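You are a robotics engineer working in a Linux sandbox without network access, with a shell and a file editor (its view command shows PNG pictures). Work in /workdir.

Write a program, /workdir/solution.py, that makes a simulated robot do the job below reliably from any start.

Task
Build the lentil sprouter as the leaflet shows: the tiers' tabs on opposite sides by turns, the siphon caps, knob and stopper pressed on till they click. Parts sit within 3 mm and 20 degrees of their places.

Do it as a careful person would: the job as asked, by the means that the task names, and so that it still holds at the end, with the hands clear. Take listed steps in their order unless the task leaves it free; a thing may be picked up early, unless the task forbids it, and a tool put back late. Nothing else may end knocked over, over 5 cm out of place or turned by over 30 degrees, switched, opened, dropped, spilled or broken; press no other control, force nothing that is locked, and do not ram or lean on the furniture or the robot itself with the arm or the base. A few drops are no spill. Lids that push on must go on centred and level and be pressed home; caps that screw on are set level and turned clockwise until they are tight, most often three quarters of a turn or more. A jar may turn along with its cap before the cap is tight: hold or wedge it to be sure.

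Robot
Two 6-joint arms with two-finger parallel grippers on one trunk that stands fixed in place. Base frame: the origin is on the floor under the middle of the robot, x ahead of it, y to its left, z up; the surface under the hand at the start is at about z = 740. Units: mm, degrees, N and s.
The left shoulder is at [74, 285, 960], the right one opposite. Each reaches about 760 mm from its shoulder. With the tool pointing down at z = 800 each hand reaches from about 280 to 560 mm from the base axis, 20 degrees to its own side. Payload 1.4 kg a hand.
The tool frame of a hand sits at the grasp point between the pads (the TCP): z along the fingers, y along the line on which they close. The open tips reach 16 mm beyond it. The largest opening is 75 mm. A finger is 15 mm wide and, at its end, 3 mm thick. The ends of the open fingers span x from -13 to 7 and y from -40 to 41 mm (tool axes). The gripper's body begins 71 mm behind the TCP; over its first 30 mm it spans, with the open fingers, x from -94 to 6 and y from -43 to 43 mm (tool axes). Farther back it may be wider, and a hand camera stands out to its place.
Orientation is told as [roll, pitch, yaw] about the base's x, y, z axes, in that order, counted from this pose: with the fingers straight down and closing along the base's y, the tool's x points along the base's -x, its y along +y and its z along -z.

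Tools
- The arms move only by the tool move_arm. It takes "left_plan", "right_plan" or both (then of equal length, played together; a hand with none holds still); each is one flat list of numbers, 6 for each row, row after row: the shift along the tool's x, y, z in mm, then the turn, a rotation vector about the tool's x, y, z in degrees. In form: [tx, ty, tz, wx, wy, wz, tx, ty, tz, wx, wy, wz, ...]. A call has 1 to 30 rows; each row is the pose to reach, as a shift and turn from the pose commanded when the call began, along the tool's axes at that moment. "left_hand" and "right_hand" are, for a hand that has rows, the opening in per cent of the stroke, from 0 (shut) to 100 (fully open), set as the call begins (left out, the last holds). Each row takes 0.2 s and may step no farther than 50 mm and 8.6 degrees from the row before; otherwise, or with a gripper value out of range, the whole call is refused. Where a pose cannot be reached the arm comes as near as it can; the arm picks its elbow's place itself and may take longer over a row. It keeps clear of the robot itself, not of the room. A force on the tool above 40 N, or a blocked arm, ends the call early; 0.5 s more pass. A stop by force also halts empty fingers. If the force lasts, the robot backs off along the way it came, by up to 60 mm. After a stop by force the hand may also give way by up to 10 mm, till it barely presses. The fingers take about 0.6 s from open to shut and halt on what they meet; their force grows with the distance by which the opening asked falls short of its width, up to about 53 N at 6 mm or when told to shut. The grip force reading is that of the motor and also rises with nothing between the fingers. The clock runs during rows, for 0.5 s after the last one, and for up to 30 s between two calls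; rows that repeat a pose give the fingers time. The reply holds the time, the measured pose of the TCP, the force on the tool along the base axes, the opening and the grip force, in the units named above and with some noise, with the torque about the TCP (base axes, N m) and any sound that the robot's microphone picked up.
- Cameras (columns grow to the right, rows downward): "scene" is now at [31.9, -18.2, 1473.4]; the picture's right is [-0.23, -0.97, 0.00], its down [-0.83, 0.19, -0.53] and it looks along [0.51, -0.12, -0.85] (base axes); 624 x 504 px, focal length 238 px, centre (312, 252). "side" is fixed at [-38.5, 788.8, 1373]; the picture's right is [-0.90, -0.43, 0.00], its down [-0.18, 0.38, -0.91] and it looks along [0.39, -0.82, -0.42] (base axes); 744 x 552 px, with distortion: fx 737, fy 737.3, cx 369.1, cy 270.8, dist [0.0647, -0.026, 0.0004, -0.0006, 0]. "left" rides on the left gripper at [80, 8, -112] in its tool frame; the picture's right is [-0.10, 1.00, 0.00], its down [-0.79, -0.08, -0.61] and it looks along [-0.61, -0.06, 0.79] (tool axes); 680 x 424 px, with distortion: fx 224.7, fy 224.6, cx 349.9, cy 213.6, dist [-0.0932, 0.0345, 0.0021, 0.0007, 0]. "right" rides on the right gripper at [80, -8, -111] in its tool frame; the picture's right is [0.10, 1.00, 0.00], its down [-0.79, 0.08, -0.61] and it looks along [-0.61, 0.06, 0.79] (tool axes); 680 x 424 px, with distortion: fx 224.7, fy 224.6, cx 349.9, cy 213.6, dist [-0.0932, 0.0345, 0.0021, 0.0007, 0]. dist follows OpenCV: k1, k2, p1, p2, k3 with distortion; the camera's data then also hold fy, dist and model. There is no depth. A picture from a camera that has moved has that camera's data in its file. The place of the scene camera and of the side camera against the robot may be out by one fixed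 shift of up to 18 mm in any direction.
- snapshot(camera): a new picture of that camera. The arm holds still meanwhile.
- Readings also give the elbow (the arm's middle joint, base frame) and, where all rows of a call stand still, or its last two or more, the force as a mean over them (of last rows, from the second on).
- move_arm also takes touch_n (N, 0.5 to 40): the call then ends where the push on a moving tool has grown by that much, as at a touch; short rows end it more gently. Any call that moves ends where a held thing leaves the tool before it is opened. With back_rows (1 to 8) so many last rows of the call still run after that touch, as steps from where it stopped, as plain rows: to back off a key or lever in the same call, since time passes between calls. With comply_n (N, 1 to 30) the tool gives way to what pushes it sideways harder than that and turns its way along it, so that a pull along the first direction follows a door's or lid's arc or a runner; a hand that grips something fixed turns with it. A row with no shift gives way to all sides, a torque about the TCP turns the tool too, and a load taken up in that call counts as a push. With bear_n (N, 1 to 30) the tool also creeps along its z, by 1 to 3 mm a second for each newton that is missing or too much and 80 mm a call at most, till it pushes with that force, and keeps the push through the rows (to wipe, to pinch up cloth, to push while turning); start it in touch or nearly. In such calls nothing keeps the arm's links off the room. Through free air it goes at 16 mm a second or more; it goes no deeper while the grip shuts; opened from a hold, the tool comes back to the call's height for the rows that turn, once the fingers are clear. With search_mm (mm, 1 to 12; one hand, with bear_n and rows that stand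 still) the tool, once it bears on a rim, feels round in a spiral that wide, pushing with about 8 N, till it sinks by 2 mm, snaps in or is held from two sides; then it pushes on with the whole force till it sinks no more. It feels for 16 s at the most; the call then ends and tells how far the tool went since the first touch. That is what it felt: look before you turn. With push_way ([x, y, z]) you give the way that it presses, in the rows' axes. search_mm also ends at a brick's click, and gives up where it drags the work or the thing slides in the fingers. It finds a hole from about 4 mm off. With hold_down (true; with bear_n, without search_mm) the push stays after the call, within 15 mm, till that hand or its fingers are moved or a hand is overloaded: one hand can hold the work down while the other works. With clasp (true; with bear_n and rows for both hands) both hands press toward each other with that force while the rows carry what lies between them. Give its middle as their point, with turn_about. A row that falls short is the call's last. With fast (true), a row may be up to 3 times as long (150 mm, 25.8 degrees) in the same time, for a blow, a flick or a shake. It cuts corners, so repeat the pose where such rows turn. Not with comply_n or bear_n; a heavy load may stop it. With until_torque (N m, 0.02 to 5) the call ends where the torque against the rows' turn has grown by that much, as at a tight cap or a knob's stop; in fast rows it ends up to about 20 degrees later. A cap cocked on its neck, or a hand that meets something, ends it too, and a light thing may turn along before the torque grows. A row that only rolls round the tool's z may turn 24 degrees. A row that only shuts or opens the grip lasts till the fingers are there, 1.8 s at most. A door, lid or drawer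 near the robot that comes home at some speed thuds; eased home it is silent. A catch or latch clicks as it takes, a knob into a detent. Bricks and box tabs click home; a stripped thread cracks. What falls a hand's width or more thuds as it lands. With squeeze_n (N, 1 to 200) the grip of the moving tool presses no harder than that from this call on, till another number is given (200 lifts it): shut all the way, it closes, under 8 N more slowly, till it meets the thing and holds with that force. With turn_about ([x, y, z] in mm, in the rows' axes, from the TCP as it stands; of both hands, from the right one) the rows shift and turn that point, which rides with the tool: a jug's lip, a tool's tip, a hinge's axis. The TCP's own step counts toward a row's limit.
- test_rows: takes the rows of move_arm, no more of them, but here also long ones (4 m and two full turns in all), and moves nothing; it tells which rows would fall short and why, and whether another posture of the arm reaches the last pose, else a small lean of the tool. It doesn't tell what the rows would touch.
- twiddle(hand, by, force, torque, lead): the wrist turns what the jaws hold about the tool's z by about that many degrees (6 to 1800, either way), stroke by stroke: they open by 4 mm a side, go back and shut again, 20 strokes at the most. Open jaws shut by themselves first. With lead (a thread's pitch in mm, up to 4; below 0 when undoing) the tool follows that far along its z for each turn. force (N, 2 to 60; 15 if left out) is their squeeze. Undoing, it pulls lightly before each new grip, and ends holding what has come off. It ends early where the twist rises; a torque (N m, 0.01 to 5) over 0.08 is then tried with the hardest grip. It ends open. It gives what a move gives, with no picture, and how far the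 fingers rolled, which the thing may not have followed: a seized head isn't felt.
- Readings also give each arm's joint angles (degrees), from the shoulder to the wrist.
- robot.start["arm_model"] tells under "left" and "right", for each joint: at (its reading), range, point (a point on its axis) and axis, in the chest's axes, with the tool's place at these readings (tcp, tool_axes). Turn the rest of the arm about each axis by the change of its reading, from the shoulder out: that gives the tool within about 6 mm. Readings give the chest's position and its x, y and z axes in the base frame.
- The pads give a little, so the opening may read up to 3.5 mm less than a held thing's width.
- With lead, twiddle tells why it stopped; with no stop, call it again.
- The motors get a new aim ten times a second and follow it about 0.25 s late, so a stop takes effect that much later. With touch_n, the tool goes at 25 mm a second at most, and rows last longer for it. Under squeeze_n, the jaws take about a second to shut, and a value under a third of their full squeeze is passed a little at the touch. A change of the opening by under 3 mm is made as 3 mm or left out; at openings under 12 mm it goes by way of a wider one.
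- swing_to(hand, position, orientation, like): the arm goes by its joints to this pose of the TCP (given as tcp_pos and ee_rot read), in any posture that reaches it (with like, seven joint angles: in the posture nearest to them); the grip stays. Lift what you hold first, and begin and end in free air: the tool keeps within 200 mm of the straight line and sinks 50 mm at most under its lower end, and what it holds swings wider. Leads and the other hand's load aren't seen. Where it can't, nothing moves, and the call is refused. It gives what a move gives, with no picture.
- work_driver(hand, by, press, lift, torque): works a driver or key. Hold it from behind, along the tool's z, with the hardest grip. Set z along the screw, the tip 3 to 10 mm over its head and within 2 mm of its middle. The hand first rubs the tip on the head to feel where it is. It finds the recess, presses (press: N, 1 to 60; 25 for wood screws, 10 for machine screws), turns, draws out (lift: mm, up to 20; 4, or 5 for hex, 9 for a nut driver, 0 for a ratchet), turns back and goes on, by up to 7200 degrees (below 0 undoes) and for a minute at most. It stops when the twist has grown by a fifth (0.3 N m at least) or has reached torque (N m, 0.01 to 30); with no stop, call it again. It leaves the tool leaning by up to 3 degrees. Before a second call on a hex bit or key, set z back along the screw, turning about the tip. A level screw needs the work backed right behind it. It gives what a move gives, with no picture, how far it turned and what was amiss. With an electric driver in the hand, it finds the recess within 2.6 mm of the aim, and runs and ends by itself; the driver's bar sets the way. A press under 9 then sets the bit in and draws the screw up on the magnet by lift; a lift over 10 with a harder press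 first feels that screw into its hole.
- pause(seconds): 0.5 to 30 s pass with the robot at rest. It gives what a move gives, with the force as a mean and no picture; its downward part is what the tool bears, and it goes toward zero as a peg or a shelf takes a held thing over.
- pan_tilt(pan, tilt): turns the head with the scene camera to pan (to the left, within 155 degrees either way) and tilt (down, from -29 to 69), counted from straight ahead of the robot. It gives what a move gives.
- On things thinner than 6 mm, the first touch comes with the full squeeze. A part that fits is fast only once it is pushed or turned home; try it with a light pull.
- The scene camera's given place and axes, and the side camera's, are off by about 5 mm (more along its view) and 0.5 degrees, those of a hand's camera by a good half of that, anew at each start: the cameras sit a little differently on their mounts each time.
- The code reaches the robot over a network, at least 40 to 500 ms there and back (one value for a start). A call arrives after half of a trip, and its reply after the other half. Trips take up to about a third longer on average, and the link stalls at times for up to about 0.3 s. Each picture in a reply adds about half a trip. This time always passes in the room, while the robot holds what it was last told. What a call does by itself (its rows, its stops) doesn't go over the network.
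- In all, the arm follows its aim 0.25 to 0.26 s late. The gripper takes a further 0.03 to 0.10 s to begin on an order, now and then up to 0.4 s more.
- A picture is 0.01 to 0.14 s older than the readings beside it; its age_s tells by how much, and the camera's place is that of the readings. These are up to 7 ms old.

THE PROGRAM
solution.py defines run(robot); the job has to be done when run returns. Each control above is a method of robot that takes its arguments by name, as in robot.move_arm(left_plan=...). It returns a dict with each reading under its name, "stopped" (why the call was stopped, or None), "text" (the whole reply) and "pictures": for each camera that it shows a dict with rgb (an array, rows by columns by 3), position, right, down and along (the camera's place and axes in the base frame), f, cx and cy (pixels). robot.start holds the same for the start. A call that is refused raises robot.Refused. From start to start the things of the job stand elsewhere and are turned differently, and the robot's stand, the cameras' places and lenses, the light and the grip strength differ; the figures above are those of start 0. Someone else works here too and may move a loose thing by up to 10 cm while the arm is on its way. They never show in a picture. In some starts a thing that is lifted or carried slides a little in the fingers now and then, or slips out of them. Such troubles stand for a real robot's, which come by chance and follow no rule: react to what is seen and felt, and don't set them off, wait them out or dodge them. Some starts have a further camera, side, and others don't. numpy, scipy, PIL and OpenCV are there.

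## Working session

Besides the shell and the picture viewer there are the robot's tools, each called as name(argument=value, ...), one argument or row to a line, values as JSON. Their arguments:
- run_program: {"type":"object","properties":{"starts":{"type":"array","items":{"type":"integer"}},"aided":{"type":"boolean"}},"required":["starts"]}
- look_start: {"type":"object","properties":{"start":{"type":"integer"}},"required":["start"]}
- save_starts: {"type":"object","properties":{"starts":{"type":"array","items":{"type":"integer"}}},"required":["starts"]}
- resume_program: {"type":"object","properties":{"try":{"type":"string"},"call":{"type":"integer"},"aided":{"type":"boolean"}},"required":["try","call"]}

Start 0 reads:
time_s: 0.0
left_tcp_pos: [273.1, 29.0, 965.0]
left_ee_rot: [-0.1, -0.4, -0.3]
left_contact_force: [-0.1, 0.5, -0.5]
left_wrist_torque: [0.06, 0.0, 0.0]
left_finger_gap: 75.0
left_gripper_force: 0.0
left_joint angles: [46.6, 22.2, 0.0, 81.2, 76.2, 90.3, 46.3]
left_elbow: [142.0, 212.9, 1204.0]
right_tcp_pos: [298.5, -258.7, 1015.2]
right_ee_rot: [0.3, -0.1, 0.2]
right_contact_force: [0.2, -0.6, -0.3]
right_wrist_torque: [0.03, -0.01, 0.0]
right_finger_gap: 75.0
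right_gripper_force: 0.0
right_joint angles: [8.2, 3.1, 0.0, 93.3, 83.4, 89.7, 7.9]
right_elbow: [94.0, -295.0, 1223.9]
chest position: [0.1, -0.1, 960.0]
chest axes: [[1.0, 0.0, 0.0], [0.0, 1.0, 0.0], [0.0, 0.0, 1.0]]
head pan, tilt: [-13.2, 58.2]
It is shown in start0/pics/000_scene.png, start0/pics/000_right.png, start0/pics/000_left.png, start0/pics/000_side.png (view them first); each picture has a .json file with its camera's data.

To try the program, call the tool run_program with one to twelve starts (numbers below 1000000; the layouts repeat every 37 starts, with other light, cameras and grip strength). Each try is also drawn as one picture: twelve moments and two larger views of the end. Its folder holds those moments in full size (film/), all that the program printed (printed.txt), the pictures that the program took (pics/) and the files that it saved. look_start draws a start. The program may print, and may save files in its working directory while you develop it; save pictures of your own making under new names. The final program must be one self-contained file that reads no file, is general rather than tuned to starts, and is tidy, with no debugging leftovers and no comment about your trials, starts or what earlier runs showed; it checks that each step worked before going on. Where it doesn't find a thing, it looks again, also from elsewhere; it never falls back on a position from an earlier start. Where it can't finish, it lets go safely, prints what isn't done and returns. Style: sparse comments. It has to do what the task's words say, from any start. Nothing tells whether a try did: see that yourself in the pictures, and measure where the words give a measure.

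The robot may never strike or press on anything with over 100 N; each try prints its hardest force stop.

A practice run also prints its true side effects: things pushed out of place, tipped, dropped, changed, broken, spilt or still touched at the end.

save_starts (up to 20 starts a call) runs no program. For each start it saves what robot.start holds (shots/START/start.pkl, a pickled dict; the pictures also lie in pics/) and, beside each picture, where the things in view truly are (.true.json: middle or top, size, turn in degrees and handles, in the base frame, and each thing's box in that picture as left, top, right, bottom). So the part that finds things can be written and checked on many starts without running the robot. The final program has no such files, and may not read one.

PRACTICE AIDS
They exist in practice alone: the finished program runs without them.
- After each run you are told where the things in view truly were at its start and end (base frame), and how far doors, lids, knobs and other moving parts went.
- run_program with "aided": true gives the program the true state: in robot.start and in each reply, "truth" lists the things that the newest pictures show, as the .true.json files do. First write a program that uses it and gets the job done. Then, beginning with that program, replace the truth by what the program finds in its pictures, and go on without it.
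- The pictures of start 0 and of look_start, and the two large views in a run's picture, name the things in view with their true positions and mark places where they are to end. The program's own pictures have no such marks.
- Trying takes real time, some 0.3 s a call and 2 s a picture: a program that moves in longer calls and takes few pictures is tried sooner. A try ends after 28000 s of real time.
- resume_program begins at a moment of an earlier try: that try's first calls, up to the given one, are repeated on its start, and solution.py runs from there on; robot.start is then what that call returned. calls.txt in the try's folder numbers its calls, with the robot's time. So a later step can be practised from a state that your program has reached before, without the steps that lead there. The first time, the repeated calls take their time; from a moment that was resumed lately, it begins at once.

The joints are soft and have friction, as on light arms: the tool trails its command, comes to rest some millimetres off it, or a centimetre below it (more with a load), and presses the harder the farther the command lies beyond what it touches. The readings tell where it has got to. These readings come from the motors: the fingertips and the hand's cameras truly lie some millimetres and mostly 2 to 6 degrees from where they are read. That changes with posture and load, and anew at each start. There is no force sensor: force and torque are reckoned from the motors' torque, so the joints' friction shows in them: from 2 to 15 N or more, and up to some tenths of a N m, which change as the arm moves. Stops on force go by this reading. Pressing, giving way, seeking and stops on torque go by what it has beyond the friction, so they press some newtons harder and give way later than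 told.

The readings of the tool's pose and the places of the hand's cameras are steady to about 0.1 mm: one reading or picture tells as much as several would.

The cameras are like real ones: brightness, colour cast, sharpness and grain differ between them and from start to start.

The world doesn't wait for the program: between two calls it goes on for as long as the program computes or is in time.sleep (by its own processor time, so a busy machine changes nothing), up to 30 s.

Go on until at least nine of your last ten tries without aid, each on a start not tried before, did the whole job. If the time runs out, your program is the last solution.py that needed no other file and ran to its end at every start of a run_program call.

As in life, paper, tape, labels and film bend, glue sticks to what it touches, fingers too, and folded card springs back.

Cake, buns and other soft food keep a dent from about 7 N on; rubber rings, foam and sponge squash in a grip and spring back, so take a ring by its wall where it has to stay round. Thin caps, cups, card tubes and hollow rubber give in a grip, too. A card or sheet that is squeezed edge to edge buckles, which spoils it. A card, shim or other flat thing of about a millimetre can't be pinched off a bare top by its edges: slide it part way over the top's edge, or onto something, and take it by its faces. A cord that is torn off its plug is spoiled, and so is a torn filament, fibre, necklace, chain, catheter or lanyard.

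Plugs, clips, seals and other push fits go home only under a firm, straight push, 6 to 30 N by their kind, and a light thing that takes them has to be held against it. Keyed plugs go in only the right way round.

```bash
cd /workdir; ls -laR . | head -50; cat start0/pics/*.json; nproc; python3 -V; pip list 2>/dev/null
```

```text
.:
total 16
drwxr-xr-x  4 agent agent 4096 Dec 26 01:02 .
drwxr-xr-x 22 root  root  4096 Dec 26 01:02 ..
drwxr-xr-x  2 agent agent 4096 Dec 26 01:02 pics
drwxr-xr-x  3 agent agent 4096 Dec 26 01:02 start0

./pics:
total 8
drwxr-xr-x 2 agent agent 4096 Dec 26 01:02 .
drwxr-xr-x 4 agent agent 4096 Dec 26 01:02 ..

./start0:
total 12
drwxr-xr-x 3 agent agent 4096 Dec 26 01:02 .
drwxr-xr-x 4 agent agent 4096 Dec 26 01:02 ..
drwxr-xr-x 2 agent agent 4096 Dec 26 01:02 pics

./start0/pics:
total 1880
drwxr-xr-x 2 agent agent   4096 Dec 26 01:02 .
drwxr-xr-x 3 agent agent   4096 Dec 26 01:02 ..
-rw-r--r-- 1 agent agent    275 Jan  1  1970 000_left.json
-rw-r--r-- 1 agent agent 450666 Jan  1  1970 000_left.png
-rw-r--r-- 1 agent agent    273 Jan  1  1970 000_right.json
-rw-r--r-- 1 agent agent 444995 Jan  1  1970 000_right.png
-rw-r--r-- 1 agent agent    194 Jan  1  1970 000_scene.json
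-rw-r--r-- 1 agent agent 375614 Jan  1  1970 000_scene.png
-rw-r--r-- 1 agent agent    275 Jan  1  1970 000_side.json
-rw-r--r-- 1 agent agent 619072 Jan  1  1970 000_side.png
{"position": [192.2, 37.5, 1076.8], "right": [0.1038, 0.9946, -0.0006], "down": [0.7815, -0.0812, 0.6187], "along": [0.6153, -0.0646, -0.7856], "f": 224.7, "cx": 349.9, "cy": 213.6, "fy": 224.6, "dist": [-0.0932, 0.0345, 0.0021, 0.0007, 0], "model": "radial", "age_s": 0.034}{"position": [218.3, -267.7, 1126.1], "right": [-0.1004, 0.995, 0.0051], "down": [0.7847, 0.076, 0.6151], "along": [0.6116, 0.0658, -0.7884], "f": 224.7, "cx": 349.9, "cy": 213.6, "fy": 224.6, "dist": [-0.0932, 0.0345, 0.0021, 0.0007, 0], "model": "radial", "age_s": 0.038}{"position": [31.9, -18.2, 1473.4], "right": [-0.228, -0.9737, 0.0], "down": [-0.8274, 0.1938, -0.527], "along": [0.5132, -0.1202, -0.8498], "f": 238.0, "cx": 312.0, "cy": 252.0, "age_s": 0.043}{"position": [-38.5, 788.8, 1373.0], "right": [-0.9007, -0.4344, 0.0], "down": [-0.1838, 0.3811, -0.9061], "along": [0.3936, -0.8162, -0.4231], "f": 737.0, "cx": 369.1, "cy": 270.8, "fy": 737.3, "dist": [0.0647, -0.026, 0.0004, -0.0006, 0], "model": "radial", "age_s": 0.023}2
Python 3.13.15
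```

View /workdir/start0/pics/000_scene.png

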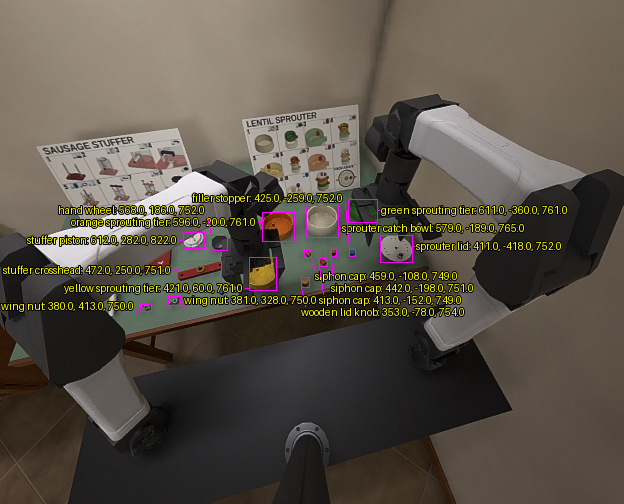

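View /workdir/start0/pics/000_right.png

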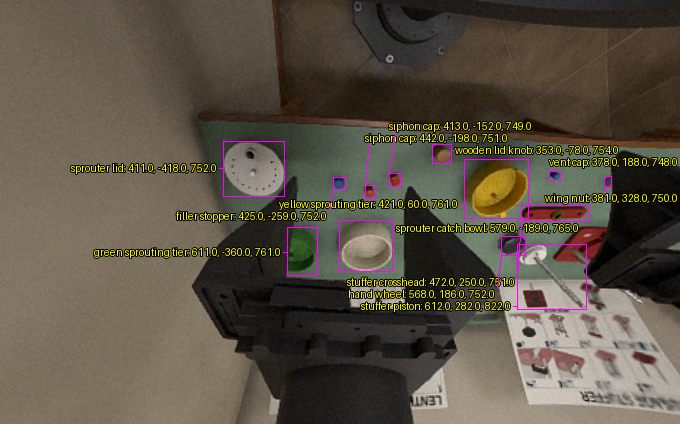

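View /workdir/start0/pics/000_left.png

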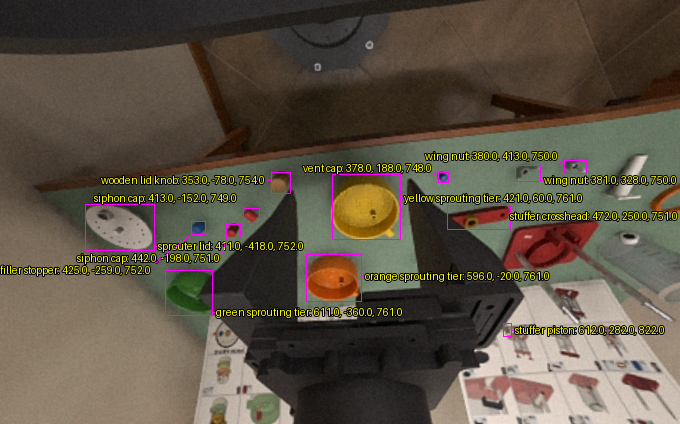

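View /workdir/start0/pics/000_side.png

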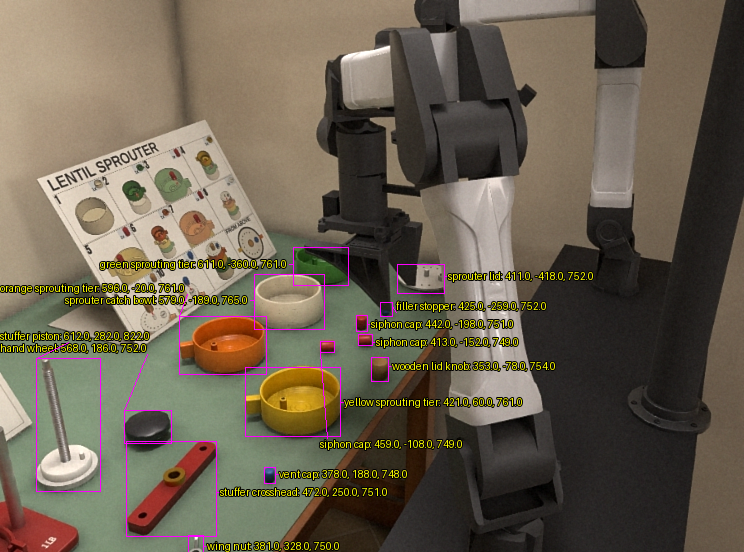

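save_starts(
  starts=[0,1,2,3,4,5,6,7,8,9,10,11,12,13,14,15,16,17,18,19],
)

```text
shots/0: start.pkl, pics/000_scene.true.json, pics/000_right.true.json, pics/000_left.true.json, pics/000_side.true.json
shots/1: start.pkl, pics/000_scene.true.json, pics/000_right.true.json, pics/000_left.true.json, pics/000_side.true.json
shots/2: start.pkl, pics/000_scene.true.json, pics/000_right.true.json, pics/000_left.true.json, pics/000_side.true.json
shots/3: start.pkl, pics/000_scene.true.json, pics/000_right.true.json, pics/000_left.true.json, pics/000_side.true.json
shots/4: start.pkl, pics/000_scene.true.json, pics/000_right.true.json, pics/000_left.true.json, pics/000_side.true.json
shots/5: start.pkl, pics/000_scene.true.json, pics/000_right.true.json, pics/000_left.true.json, pics/000_side.true.json
shots/6: start.pkl, pics/000_scene.true.json, pics/000_right.true.json, pics/000_left.true.json, pics/000_side.true.json
shots/7: start.pkl, pics/000_scene.true.json, pics/000_right.true.json, pics/000_left.true.json, pics/000_side.true.json
shots/8: start.pkl, pics/000_scene.true.json, pics/000_right.true.json, pics/000_left.true.json, pics/000_side.true.json
shots/9: start.pkl, pics/000_scene.true.json, pics/000_right.true.json, pics/000_left.true.json, pics/000_side.true.json
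shots/10: start.pkl, pics/000_scene.true.json, pics/000_right.true.json, pics/000_left.true.json, pics/000_side.true.json
shots/11: start.pkl, pics/000_scene.true.json, pics/000_right.true.json, pics/000_left.true.json, pics/000_side.true.json
shots/12: start.pkl, pics/000_scene.true.json, pics/000_right.true.json, pics/000_left.true.json, pics/000_side.true.json
shots/13: start.pkl, pics/000_scene.true.json, pics/000_right.true.json, pics/000_left.true.json, pics/000_side.true.json
shots/14: start.pkl, pics/000_scene.true.json, pics/000_right.true.json, pics/000_left.true.json, pics/000_side.true.json
shots/15: start.pkl, pics/000_scene.true.json, pics/000_right.true.json, pics/000_left.true.json, pics/000_side.true.json
shots/16: start.pkl, pics/000_scene.true.json, pics/000_right.true.json, pics/000_left.true.json, pics/000_side.true.json
shots/17: start.pkl, pics/000_scene.true.json, pics/000_right.true.json, pics/000_left.true.json, pics/000_side.true.json
shots/18: start.pkl, pics/000_scene.true.json, pics/000_right.true.json, pics/000_left.true.json, pics/000_side.true.json
shots/19: start.pkl, pics/000_scene.true.json, pics/000_right.true.json, pics/000_left.true.json, pics/000_side.true.json
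```

look_start(
  start=1,
)

```text
time_s: 0.0
left_tcp_pos: [345.1, 194.2, 964.8]
left_ee_rot: [-0.2, -0.5, -0.3]
left_contact_force: [-0.5, -0.2, -0.5]
left_wrist_torque: [-0.01, 0.01, -0.01]
left_finger_gap: 75.0
left_gripper_force: 0.0
left_joint angles: [17.8, 15.7, 0.0, 90.0, 73.8, 89.9, 17.5]
left_elbow: [147.0, 272.0, 1214.0]
right_tcp_pos: [270.1, -46.0, 964.9]
right_ee_rot: [0.0, -0.3, 0.3]
right_contact_force: [-0.1, -0.6, -0.5]
right_wrist_torque: [0.01, -0.01, -0.02]
right_finger_gap: 75.0
right_gripper_force: 0.0
right_joint angles: [45.1, 19.1, 0.0, 85.6, 75.1, 90.3, 44.8]
right_elbow: [135.1, -224.9, 1209.0]
chest position: [0.2, 0.1, 960.0]
chest axes: [[1.0, 0.0, 0.0], [0.0, 1.0, 0.0], [0.0, 0.0, 1.0]]
head pan, tilt: [15.3, 53.7]
pictures: runs/002_start1/pics/000_scene.png, runs/002_start1/pics/000_right.png, runs/002_start1/pics/000_left.png, runs/002_start1/pics/000_side.png
```

```bash
cd /workdir; ls shots/0 shots/0/pics; cat shots/0/pics/000_scene.true.json; echo; python3 -c "
import pickle
d=pickle.load(open('shots/0/start.pkl','rb'))
for k,v in d.items():
    if k=='pictures':
        for c,p in v.items(): print(c,{a:(b if a!='rgb' else b.shape) for a,b in p.items()})
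    else: print(k,repr(v))
"; python3 -c "
import numpy,scipy,cv2,PIL;print(numpy.__version__,scipy.__version__,cv2.__version__,PIL.__version__)"; free -g; python3 -c "import torch"; python3 -c "import matplotlib"; python3 -c "import mujoco"; python3 -c "import sklearn"; python3 -c "import numba"; which gcc g++ cc
```

```text
shots/0:
pics
start.pkl

shots/0/pics:
000_left.json
000_left.png
000_left.true.json
000_right.json
000_right.png
000_right.true.json
000_scene.json
000_scene.png
000_scene.true.json
000_side.json
000_side.png
000_side.true.json
{"time_s": 0.0, "things": [{"name": "sprouter catch bowl", "centre": [579.0, -189.0, 765.0], "size": [120.0, 120.0, 50.0], "yaw": -89.0, "tilt": 0, "foot_top_z": [740.0, 790.0], "box": [306, 205, 338, 237]}, {"name": "green sprouting tier", "centre": [611.0, -360.0, 761.0], "size": [130.0, 110.0, 42.0], "yaw": -9.0, "tilt": 0, "foot_top_z": [740.0, 782.0], "box": [348, 199, 377, 222]}, {"name": "yellow sprouting tier", "centre": [421.0, 60.0, 761.0], "size": [130.0, 110.0, 42.0], "yaw": 37.0, "tilt": 0, "foot_top_z": [740.0, 782.0], "box": [249, 257, 276, 290]}, {"name": "orange sprouting tier", "centre": [596.0, -20.0, 761.0], "size": [130.0, 110.0, 42.0], "yaw": 43.0, "tilt": 0, "foot_top_z": [740.0, 782.0], "box": [262, 212, 294, 241]}, {"name": "sprouter lid", "centre": [411.0, -418.0, 752.0], "size": [110.0, 110.0, 24.0], "yaw": 179.0, "tilt": 0, "foot_top_z": [740.0, 764.0], "box": [380, 235, 412, 262]}, {"name": "siphon cap", "centre": [459.0, -108.0, 749.0], "size": [18.0, 18.0, 22.0], "yaw": -150.0, "tilt": 89, "foot_top_z": [740.0, 758.0], "box": [304, 250, 311, 257]}, {"name": "siphon cap", "centre": [442.0, -198.0, 751.0], "size": [18.0, 18.0, 22.0], "yaw": -67.0, "tilt": 0, "foot_top_z": [740.0, 762.0], "box":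 [331, 249, 336, 256]}, {"name": "siphon cap", "centre": [413.0, -152.0, 749.0], "size": [18.0, 18.0, 22.0], "yaw": 29.0, "tilt": 89, "foot_top_z": [740.0, 758.0], "box": [319, 258, 327, 266]}, {"name": "wooden lid knob", "centre": [353.0, -78.0, 754.0], "size": [26.0, 26.0, 28.0], "yaw": -6.0, "tilt": 0, "foot_top_z": [740.0, 768.0], "box": [301, 277, 309, 287]}, {"name": "filler stopper", "centre": [425.0, -259.0, 752.0], "size": [21.0, 21.0, 23.0], "yaw": 23.0, "tilt": 0, "foot_top_z": [740.0, 763.0], "box": [349, 249, 355, 256]}, {"name": "vent cap", "centre": [378.0, 188.0, 748.0], "size": [13.0, 13.0, 16.0], "yaw": -89.0, "tilt": 0, "foot_top_z": [740.0, 756.0]}, {"name": "stuffer crosshead", "centre": [472.0, 250.0, 751.0], "size": [152.0, 28.0, 22.0], "yaw": -85.0, "tilt": 0, "foot_top_z": [740.0, 762.0], "box": [177, 261, 221, 281]}, {"name": "wing nut", "centre": [381.0, 328.0, 750.0], "size": [36.0, 17.0, 20.0], "yaw": -59.0, "tilt": 0, "foot_top_z": [740.0, 760.0], "box": [168, 296, 180, 305]}, {"name": "hand wheel", "centre": [568.0, 186.0, 752.0], "size": [58.0, 58.0, 25.0], "yaw": -89.0, "tilt": 0, "foot_top_z": [740.0, 765.0], "box": [211, 235, 227, 250]}, {"name": "wing nut", "centre": [380.0, 413.0, 750.0], "size": [36.0, 17.0, 20.0], "yaw": -119.0, "tilt": 0, "foot_top_z": [740.0, 760.0], "box": [140, 304, 151, 311]}, {"name": "stuffer piston", "centre": [612.0, 282.0, 822.0], "size": [70.0, 70.0, 164.0], "yaw": -149.0, "tilt": 0, "foot_top_z": [740.0, 904.0], "box": [183, 232, 204, 248]}]}
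stopped None
text 'time_s: 0.0\nleft_tcp_pos: [273.1, 29.0, 965.0]\nleft_ee_rot: [-0.1, -0.4, -0.3]\nleft_contact_force: [-0.1, 0.5, -0.5]\nleft_wrist_torque: [0.06, 0.0, 0.0]\nleft_finger_gap: 75.0\nleft_gripper_force: 0.0\nleft_joint angles: [46.6, 22.2, 0.0, 81.2, 76.2, 90.3, 46.3]\nleft_elbow: [142.0, 212.9, 1204.0]\nright_tcp_pos: [298.5, -258.7, 1015.2]\nright_ee_rot: [0.3, -0.1, 0.2]\nright_contact_force: [0.2, -0.6, -0.3]\nright_wrist_torque: [0.03, -0.01, 0.0]\nright_finger_gap: 75.0\nright_gripper_force: 0.0\nright_joint angles: [8.2, 3.1, 0.0, 93.3, 83.4, 89.7, 7.9]\nright_elbow: [94.0, -295.0, 1223.9]\nchest position: [0.1, -0.1, 960.0]\nchest axes: [[1.0, 0.0, 0.0], [0.0, 1.0, 0.0], [0.0, 0.0, 1.0]]\nhead pan, tilt: [-13.2, 58.2]'
time_s 0.0
left_tcp_pos [273.1, 29.0, 965.0]
left_ee_rot [-0.1, -0.4, -0.3]
left_contact_force [-0.1, 0.5, -0.5]
left_wrist_torque [0.06, 0.0, 0.0]
left_finger_gap 75.0
left_gripper_force 0.0
left_joint angles [46.6, 22.2, 0.0, 81.2, 76.2, 90.3, 46.3]
left_elbow [142.0, 212.9, 1204.0]
right_tcp_pos [298.5, -258.7, 1015.2]
right_ee_rot [0.3, -0.1, 0.2]
right_contact_force [0.2, -0.6, -0.3]
right_wrist_torque [0.03, -0.01, 0.0]
right_finger_gap 75.0
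right_gripper_force 0.0
right_joint angles [8.2, 3.1, 0.0, 93.3, 83.4, 89.7, 7.9]
right_elbow [94.0, -295.0, 1223.9]
chest position [0.1, -0.1, 960.0]
chest axes [[1.0, 0.0, 0.0], [0.0, 1.0, 0.0], [0.0, 0.0, 1.0]]
head pan, tilt [-13.2, 58.2]
scene {'position': array([  31.9,  -18.2, 1473.4]), 'right': array([-0.228 , -0.9737,  0.    ]), 'down': array([-0.8274,  0.1938, -0.527 ]), 'along': array([ 0.5132, -0.1202, -0.8498]), 'f': 238.0, 'cx': 312.0, 'cy': 252.0, 'age_s': 0.043, 'rgb': (504, 624, 3)}
right {'position': array([ 218.3, -267.7, 1126.1]), 'right': array([-0.1004,  0.995 ,  0.0051]), 'down': array([0.7847, 0.076 , 0.6151]), 'along': array([ 0.6116,  0.0658, -0.7884]), 'f': 224.7, 'cx': 349.9, 'cy': 213.6, 'fy': 224.6, 'dist': array([-0.0932,  0.0345,  0.0021,  0.0007,  0.    ]), 'model': 'radial', 'age_s': 0.038, 'rgb': (424, 680, 3)}
left {'position': array([ 192.2,   37.5, 1076.8]), 'right': array([ 1.038e-01,  9.946e-01, -6.000e-04]), 'down': array([ 0.7815, -0.0812,  0.6187]), 'along': array([ 0.6153, -0.0646, -0.7856]), 'f': 224.7, 'cx': 349.9, 'cy': 213.6, 'fy': 224.6, 'dist': array([-0.0932,  0.0345,  0.0021,  0.0007,  0.    ]), 'model': 'radial', 'age_s': 0.034, 'rgb': (424, 680, 3)}
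side {'position': array([ -38.5,  788.8, 1373. ]), 'right': array([-0.9007, -0.4344,  0.    ]), 'down': array([-0.1838,  0.3811, -0.9061]), 'along': array([ 0.3936, -0.8162, -0.4231]), 'f': 737.0, 'cx': 369.1, 'cy': 270.8, 'fy': 737.3, 'dist': array([ 0.0647, -0.026 ,  0.0004, -0.0006,  0.    ]), 'model': 'radial', 'age_s': 0.023, 'rgb': (552, 744, 3)}
arm_model {'left': {'at': [46.63, 22.24, 0.0, 81.22, 76.19, 90.26, 46.33], 'range': [[-148.0, 173.0], [-88.0, 118.0], [0.0, 0.0], [2.0, 175.0], [-88.0, 88.0], [2.0, 178.0], [-118.0, 118.0]], 'point': [[60.0, 300.0, -40.9], [73.7, 285.4, 0.0], [73.7, 285.4, 0.0], [142.4, 212.8, 244.4], [315.6, 29.5, 245.7], [343.0, 0.4, 171.9], [316.2, 29.1, 136.4]], 'axis': [[0.0, 0.0, -1.0], [0.7269, 0.6868, 0.0], [0.0, 0.0, 0.0], [0.7269, 0.6868, 0.0], [0.7269, 0.6868, 0.0], [0.6868, -0.7269, 0.006], [-0.0075, 0.0012, 1.0]], 'slides': [False, False, False, False, False, False, False], 'tcp': [273.1, 29.2, 5.0], 'tool_axes': [[-1.0, 0.0052, -0.0075], [0.0052, 1.0, -0.0012], [0.0075, -0.0012, -1.0]]}, 'right': {'at': [8.15, 3.15, 0.0, 93.31, 83.36, 89.7, 7.95], 'range': [[-148.0, 173.0], [-88.0, 118.0], [0.0, 0.0], [2.0, 175.0], [-88.0, 88.0], [2.0, 178.0], [-118.0, 118.0]], 'point': [[60.0, -300.0, -40.9], [79.8, -297.1, 0.0], [79.8, -297.1, 0.0], [94.1, -295.1, 263.6], [341.8, -259.6, 295.7], [381.1, -254.0, 221.8], [342.1, -259.4, 186.4]], 'axis': [[0.0, 0.0, 1.0], [-0.1418, 0.9899, 0.0], [0.0, 0.0, 0.0], [-0.1418, 0.9899, 0.0], [-0.1418, 0.9899, 0.0], [-0.9899, -0.1418, -0.0032], [0.0025, 0.0057, -1.0]], 'slides': [False, False, False, False, False, False, False], 'tcp': [298.4, -258.8, 55.3], 'tool_axes': [[-1.0, -0.0036, -0.0025], [-0.0036, 1.0, 0.0057], [0.0025, 0.0057, -1.0]]}}
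2.3.5 1.16.1 4.12.0 12.3.0
               total        used        free      shared  buff/cache   available
Mem:               3           0           3           0           0           3
Swap:              0           0           0Traceback (most recent call last):
  File "<string>", line 1, in <module>
    import torch
ModuleNotFoundError: No module named 'torch'
Traceback (most recent call last):
  File "<string>", line 1, in <module>
    import matplotlib
ModuleNotFoundError: No module named 'matplotlib'
Traceback (most recent call last):
  File "<string>", line 1, in <module>
    import sklearn
ModuleNotFoundError: No module named 'sklearn'
Traceback (most recent call last):
  File "<string>", line 1, in <module>
    import numba
ModuleNotFoundError: No module named 'numba'
which: no gcc in (/usr/local/sbin:/usr/local/bin:/usr/sbin:/usr/bin:/sbin:/bin)
which: no g++ in (/usr/local/sbin:/usr/local/bin:/usr/sbin:/usr/bin:/sbin:/bin)
which: no cc in (/usr/local/sbin:/usr/local/bin:/usr/sbin:/usr/bin:/sbin:/bin)
```

View /workdir/runs/002_start1/pics/000_scene.png

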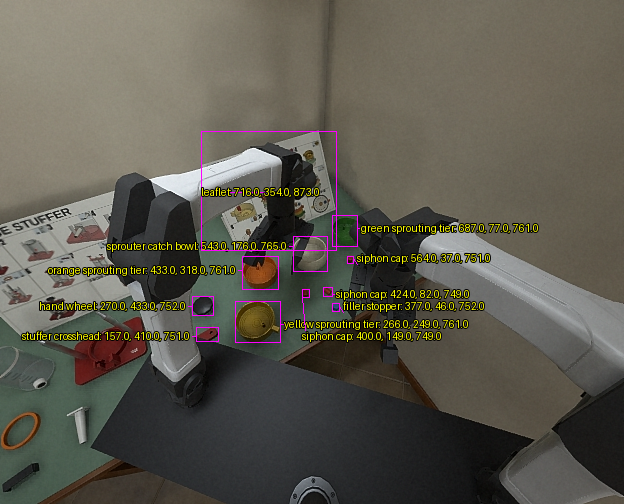

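View /workdir/runs/002_start1/pics/000_side.png

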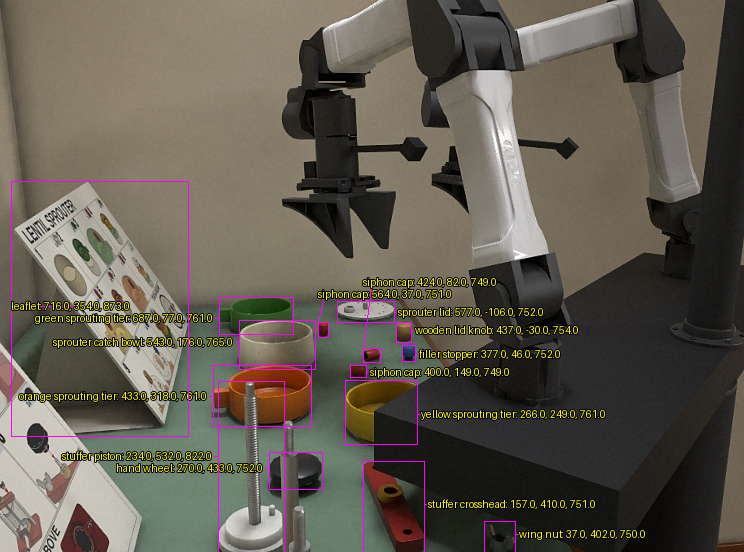

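save_starts(
  starts=[20,21,22,23,24,25,26,27,28,29,30,31,32,33,34,35,36,37,38,39],
)

```text
shots/20: start.pkl, pics/000_scene.true.json, pics/000_right.true.json, pics/000_left.true.json, pics/000_side.true.json
shots/21: start.pkl, pics/000_scene.true.json, pics/000_right.true.json, pics/000_left.true.json, pics/000_side.true.json
shots/22: start.pkl, pics/000_scene.true.json, pics/000_right.true.json, pics/000_left.true.json, pics/000_side.true.json
shots/23: start.pkl, pics/000_scene.true.json, pics/000_right.true.json, pics/000_left.true.json, pics/000_side.true.json
shots/24: start.pkl, pics/000_scene.true.json, pics/000_right.true.json, pics/000_left.true.json, pics/000_side.true.json
shots/25: start.pkl, pics/000_scene.true.json, pics/000_right.true.json, pics/000_left.true.json, pics/000_side.true.json
shots/26: start.pkl, pics/000_scene.true.json, pics/000_right.true.json, pics/000_left.true.json, pics/000_side.true.json
shots/27: start.pkl, pics/000_scene.true.json, pics/000_right.true.json, pics/000_left.true.json, pics/000_side.true.json
shots/28: start.pkl, pics/000_scene.true.json, pics/000_right.true.json, pics/000_left.true.json, pics/000_side.true.json
shots/29: start.pkl, pics/000_scene.true.json, pics/000_right.true.json, pics/000_left.true.json, pics/000_side.true.json
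shots/30: start.pkl, pics/000_scene.true.json, pics/000_right.true.json, pics/000_left.true.json, pics/000_side.true.json
shots/31: start.pkl, pics/000_scene.true.json, pics/000_right.true.json, pics/000_left.true.json, pics/000_side.true.json
shots/32: start.pkl, pics/000_scene.true.json, pics/000_right.true.json, pics/000_left.true.json, pics/000_side.true.json
shots/33: start.pkl, pics/000_scene.true.json, pics/000_right.true.json, pics/000_left.true.json, pics/000_side.true.json
shots/34: start.pkl, pics/000_scene.true.json, pics/000_right.true.json, pics/000_left.true.json, pics/000_side.true.json
shots/35: start.pkl, pics/000_scene.true.json, pics/000_right.true.json, pics/000_left.true.json, pics/000_side.true.json
shots/36: start.pkl, pics/000_scene.true.json, pics/000_right.true.json, pics/000_left.true.json, pics/000_side.true.json
shots/37: start.pkl, pics/000_scene.true.json, pics/000_right.true.json, pics/000_left.true.json, pics/000_side.true.json
shots/38: start.pkl, pics/000_scene.true.json, pics/000_right.true.json, pics/000_left.true.json, pics/000_side.true.json
shots/39: start.pkl, pics/000_scene.true.json, pics/000_right.true.json, pics/000_left.true.json, pics/000_side.true.json
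```

```bash
cd /workdir; mkdir -p dev; cat > dev/truth.py <<'E'
import json,glob,pickle,numpy as np
def things(s):
    out=[]
    for f in sorted(glob.glob(f'/workdir/shots/{s}/pics/*.true.json')):
        for t in json.load(open(f))['things']:
            if not any(o['name']==t['name'] and o['centre']==t['centre'] for o in out): out.append(t)
    return out
def start(s): return pickle.load(open(f'/workdir/shots/{s}/start.pkl','rb'))
E
cd dev; python3 -c "
from truth import *
names=set()
for s in range(40):
    T=things(s); d=start(s)
    print(s,list(d['pictures']),d['head pan, tilt'],d['left_tcp_pos'],d['right_tcp_pos'])
    for t in sorted(T,key=lambda t:t['name']):
        names.add(t['name'])
        if any(k in t['name'] for k in ['sprout','siphon','knob','stopper']): print('    ',t['name'],t['centre'],t['size'],t['yaw'],t['tilt'],t['foot_top_z'], {k:v for k,v in t.items() if k not in ('name','centre','size','yaw','tilt','foot_top_z','box')})
print(names)
" > all.txt; head -70 all.txt; tail -1 all.txt
```

```text
0 ['scene', 'right', 'left', 'side'] [-13.2, 58.2] [273.1, 29.0, 965.0] [298.5, -258.7, 1015.2]
     filler stopper [425.0, -259.0, 752.0] [21.0, 21.0, 23.0] 23.0 0 [740.0, 763.0] {}
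     green sprouting tier [611.0, -360.0, 761.0] [130.0, 110.0, 42.0] -9.0 0 [740.0, 782.0] {}
     orange sprouting tier [596.0, -20.0, 761.0] [130.0, 110.0, 42.0] 43.0 0 [740.0, 782.0] {}
     siphon cap [459.0, -108.0, 749.0] [18.0, 18.0, 22.0] -150.0 89 [740.0, 758.0] {}
     siphon cap [442.0, -198.0, 751.0] [18.0, 18.0, 22.0] -67.0 0 [740.0, 762.0] {}
     siphon cap [413.0, -152.0, 749.0] [18.0, 18.0, 22.0] 29.0 89 [740.0, 758.0] {}
     sprouter catch bowl [579.0, -189.0, 765.0] [120.0, 120.0, 50.0] -89.0 0 [740.0, 790.0] {}
     sprouter lid [411.0, -418.0, 752.0] [110.0, 110.0, 24.0] 179.0 0 [740.0, 764.0] {}
     wooden lid knob [353.0, -78.0, 754.0] [26.0, 26.0, 28.0] -6.0 0 [740.0, 768.0] {}
     yellow sprouting tier [421.0, 60.0, 761.0] [130.0, 110.0, 42.0] 37.0 0 [740.0, 782.0] {}
1 ['scene', 'right', 'left', 'side'] [15.3, 53.7] [345.1, 194.2, 964.8] [270.1, -46.0, 964.9]
     filler stopper [377.0, 46.0, 752.0] [21.0, 21.0, 23.0] 62.0 0 [740.0, 763.0] {}
     green sprouting tier [687.0, 77.0, 761.0] [130.0, 110.0, 42.0] 36.0 0 [740.0, 782.0] {}
     orange sprouting tier [433.0, 318.0, 761.0] [130.0, 110.0, 42.0] 51.0 0 [740.0, 782.0] {}
     siphon cap [400.0, 149.0, 749.0] [18.0, 18.0, 22.0] 26.0 89 [740.0, 758.0] {}
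     siphon cap [564.0, 37.0, 751.0] [18.0, 18.0, 22.0] -45.0 0 [740.0, 762.0] {}
     siphon cap [424.0, 82.0, 749.0] [18.0, 18.0, 22.0] 67.0 89 [740.0, 758.0] {}
     sprouter catch bowl [543.0, 176.0, 765.0] [120.0, 120.0, 50.0] -44.0 0 [740.0, 790.0] {}
     sprouter lid [577.0, -106.0, 752.0] [110.0, 110.0, 24.0] 67.0 0 [740.0, 764.0] {}
     wooden lid knob [437.0, -30.0, 754.0] [26.0, 26.0, 28.0] -25.0 0 [740.0, 768.0] {}
     yellow sprouting tier [266.0, 249.0, 761.0] [130.0, 110.0, 42.0] -96.0 0 [740.0, 782.0] {}
2 ['scene', 'right', 'left', 'side'] [-13.9, 54.9] [271.7, 38.2, 964.7] [281.1, -277.2, 964.7]
     filler stopper [428.0, -279.0, 752.0] [21.0, 21.0, 23.0] 11.0 0 [740.0, 763.0] {}
     green sprouting tier [682.0, -360.0, 761.0] [130.0, 110.0, 42.0] -9.0 0 [740.0, 782.0] {}
     orange sprouting tier [675.0, -11.0, 761.0] [130.0, 110.0, 42.0] 6.0 0 [740.0, 782.0] {}
     siphon cap [463.0, -172.0, 749.0] [18.0, 18.0, 22.0] -164.0 89 [740.0, 758.0] {}
     siphon cap [582.0, -272.0, 751.0] [18.0, 18.0, 22.0] -109.0 0 [740.0, 762.0] {}
     siphon cap [453.0, -244.0, 749.0] [18.0, 18.0, 22.0] -149.0 89 [740.0, 758.0] {}
     sprouter catch bowl [649.0, -189.0, 765.0] [120.0, 120.0, 50.0] -89.0 0 [740.0, 790.0] {}
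     sprouter lid [507.0, -381.0, 752.0] [110.0, 110.0, 24.0] -69.0 0 [740.0, 764.0] {}
     wooden lid knob [400.0, -151.0, 754.0] [26.0, 26.0, 28.0] -168.0 0 [740.0, 768.0] {}
     yellow sprouting tier [497.0, 58.0, 761.0] [130.0, 110.0, 42.0] 58.0 0 [740.0, 782.0] {}
3 ['scene', 'right', 'left', 'side'] [-17.1, 60.1] [273.2, 24.0, 965.2] [335.5, -295.0, 964.9]
     filler stopper [285.0, -168.0, 752.0] [21.0, 21.0, 23.0] 62.0 0 [740.0, 763.0] {}
     green sprouting tier [540.0, -360.0, 761.0] [130.0, 110.0, 42.0] -9.0 0 [740.0, 782.0] {}
     orange sprouting tier [533.0, -13.0, 761.0] [130.0, 110.0, 42.0] 29.0 0 [740.0, 782.0] {}
     siphon cap [368.0, -132.0, 749.0] [18.0, 18.0, 22.0] -97.0 89 [740.0, 758.0] {}
     siphon cap [341.0, -223.0, 749.0] [18.0, 18.0, 22.0] -52.0 89 [740.0, 758.0] {}
     siphon cap [436.0, -291.0, 751.0] [18.0, 18.0, 22.0] -102.0 0 [740.0, 762.0] {}
     sprouter catch bowl [508.0, -189.0, 765.0] [120.0, 120.0, 50.0] -89.0 0 [740.0, 790.0] {}
     sprouter lid [366.0, -381.0, 752.0] [110.0, 110.0, 24.0] -69.0 0 [740.0, 764.0] {}
     wooden lid knob [287.0, -79.0, 754.0] [26.0, 26.0, 28.0] 59.0 0 [740.0, 768.0] {}
     yellow sprouting tier [367.0, 39.0, 761.0] [130.0, 110.0, 42.0] 49.0 0 [740.0, 782.0] {}
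4 ['scene', 'right', 'left', 'side'] [-8.4, 57.0] [273.7, -6.7, 965.1] [252.2, -338.0, 1032.7]
     filler stopper [421.0, -235.0, 752.0] [21.0, 21.0, 23.0] -110.0 0 [740.0, 763.0] {}
     green sprouting tier [646.0, -396.0, 761.0] [130.0, 110.0, 42.0] -9.0 0 [740.0, 782.0] {}
     orange sprouting tier [647.0, -47.0, 761.0] [130.0, 110.0, 42.0] 22.0 0 [740.0, 782.0] {}
     siphon cap [521.0, -154.0, 751.0] [18.0, 18.0, 22.0] -52.0 0 [740.0, 762.0] {}
     siphon cap [451.0, -275.0, 751.0] [18.0, 18.0, 22.0] -95.0 0 [740.0, 762.0] {}
     siphon cap [545.0, -318.0, 749.0] [18.0, 18.0, 22.0] 149.0 89 [740.0, 758.0] {}
     sprouter catch bowl [614.0, -224.0, 765.0] [120.0, 120.0, 50.0] -89.0 0 [740.0, 790.0] {}
     sprouter lid [470.0, -406.0, 752.0] [110.0, 110.0, 24.0] -57.0 0 [740.0, 764.0] {}
     wooden lid knob [393.0, -347.0, 754.0] [26.0, 26.0, 28.0] -128.0 0 [740.0, 768.0] {}
     yellow sprouting tier [459.0, 23.0, 761.0] [130.0, 110.0, 42.0] 89.0 0 [740.0, 782.0] {}
5 ['scene', 'right', 'left', 'side'] [-13.3, 61.6] [273.5, -5.1, 965.2] [312.7, -374.9, 964.9]
     filler stopper [282.0, -133.0, 752.0] [21.0, 21.0, 23.0] -68.0 0 [740.0, 763.0] {}
     green sprouting tier [540.0, -360.0, 761.0] [130.0, 110.0, 42.0] -9.0 0 [740.0, 782.0] {}
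     orange sprouting tier [535.0, -17.0, 761.0] [130.0, 110.0, 42.0] 11.0 0 [740.0, 782.0] {}
     siphon cap [387.0, -86.0, 749.0] [18.0, 18.0, 22.0] 9.0 89 [740.0, 758.0] {}
     siphon cap [322.0, -203.0, 749.0] [18.0, 18.0, 22.0] 152.0 89 [740.0, 758.0] {}
     siphon cap [361.0, -145.0, 751.0] [18.0, 18.0, 22.0] -108.0 0 [740.0, 762.0] {}
     sprouter catch bowl [508.0, -189.0, 765.0] [120.0, 120.0, 50.0] -89.0 0 [740.0, 790.0] {}
     sprouter lid [366.0, -381.0, 752.0] [110.0, 110.0, 24.0] -69.0 0 [740.0, 764.0] {}
     wooden lid knob [297.0, -242.0, 754.0] [26.0, 26.0, 28.0] -26.0 0 [740.0, 768.0] {}
     yellow sprouting tier [322.0, 30.0, 761.0] [130.0, 110.0, 42.0] -65.0 0 [740.0, 782.0] {}
6 ['scene', 'right', 'left', 'side'] [-18.2, 58.1] [274.0, 2.7, 965.0] [292.0, -348.3, 1018.9]
     filler stopper [378.0, -126.0, 752.0] [21.0, 21.0, 23.0] -161.0 0 [740.0, 763.0] {}
     green sprouting tier [611.0, -360.0, 761.0] [130.0, 110.0, 42.0] -9.0 0 [740.0, 782.0] {}
     orange sprouting tier [606.0, -17.0, 761.0] [130.0, 110.0, 42.0] 11.0 0 [740.0, 782.0] {}
{'stuffing nozzle', 'hand wheel', 'sprouter catch bowl', 'green sprouting tier', 'leaflet', 'sprouter lid', 'yellow sprouting tier', 'wooden lid knob', 'stuffer piston', 'siphon cap', 'filler stopper', 'vent cap', 'stuffer stand', 'wing nut', 'orange sprouting tier', 'stuffer crosshead'}
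```

```bash
cd /workdir/dev; python3 -c "
from truth import *
import cv2
for k in range(0,40,12):
    ims=[]
    for s in range(k,min(k+12,40)):
        im=start(s)['pictures']['scene']['rgb'][:,:,::-1].copy()
        im=cv2.resize(im,(624,504))
        cv2.putText(im,str(s),(10,30),0,1,(0,255,255),2)
        ims.append(im[:400])
    while len(ims)<12: ims.append(ims[0]*0)
    cv2.imwrite(f'sheet{k}.png',np.vstack([np.hstack(ims[i:i+3]) for i in range(0,12,3)]))
"
```

```text
(no output)
```

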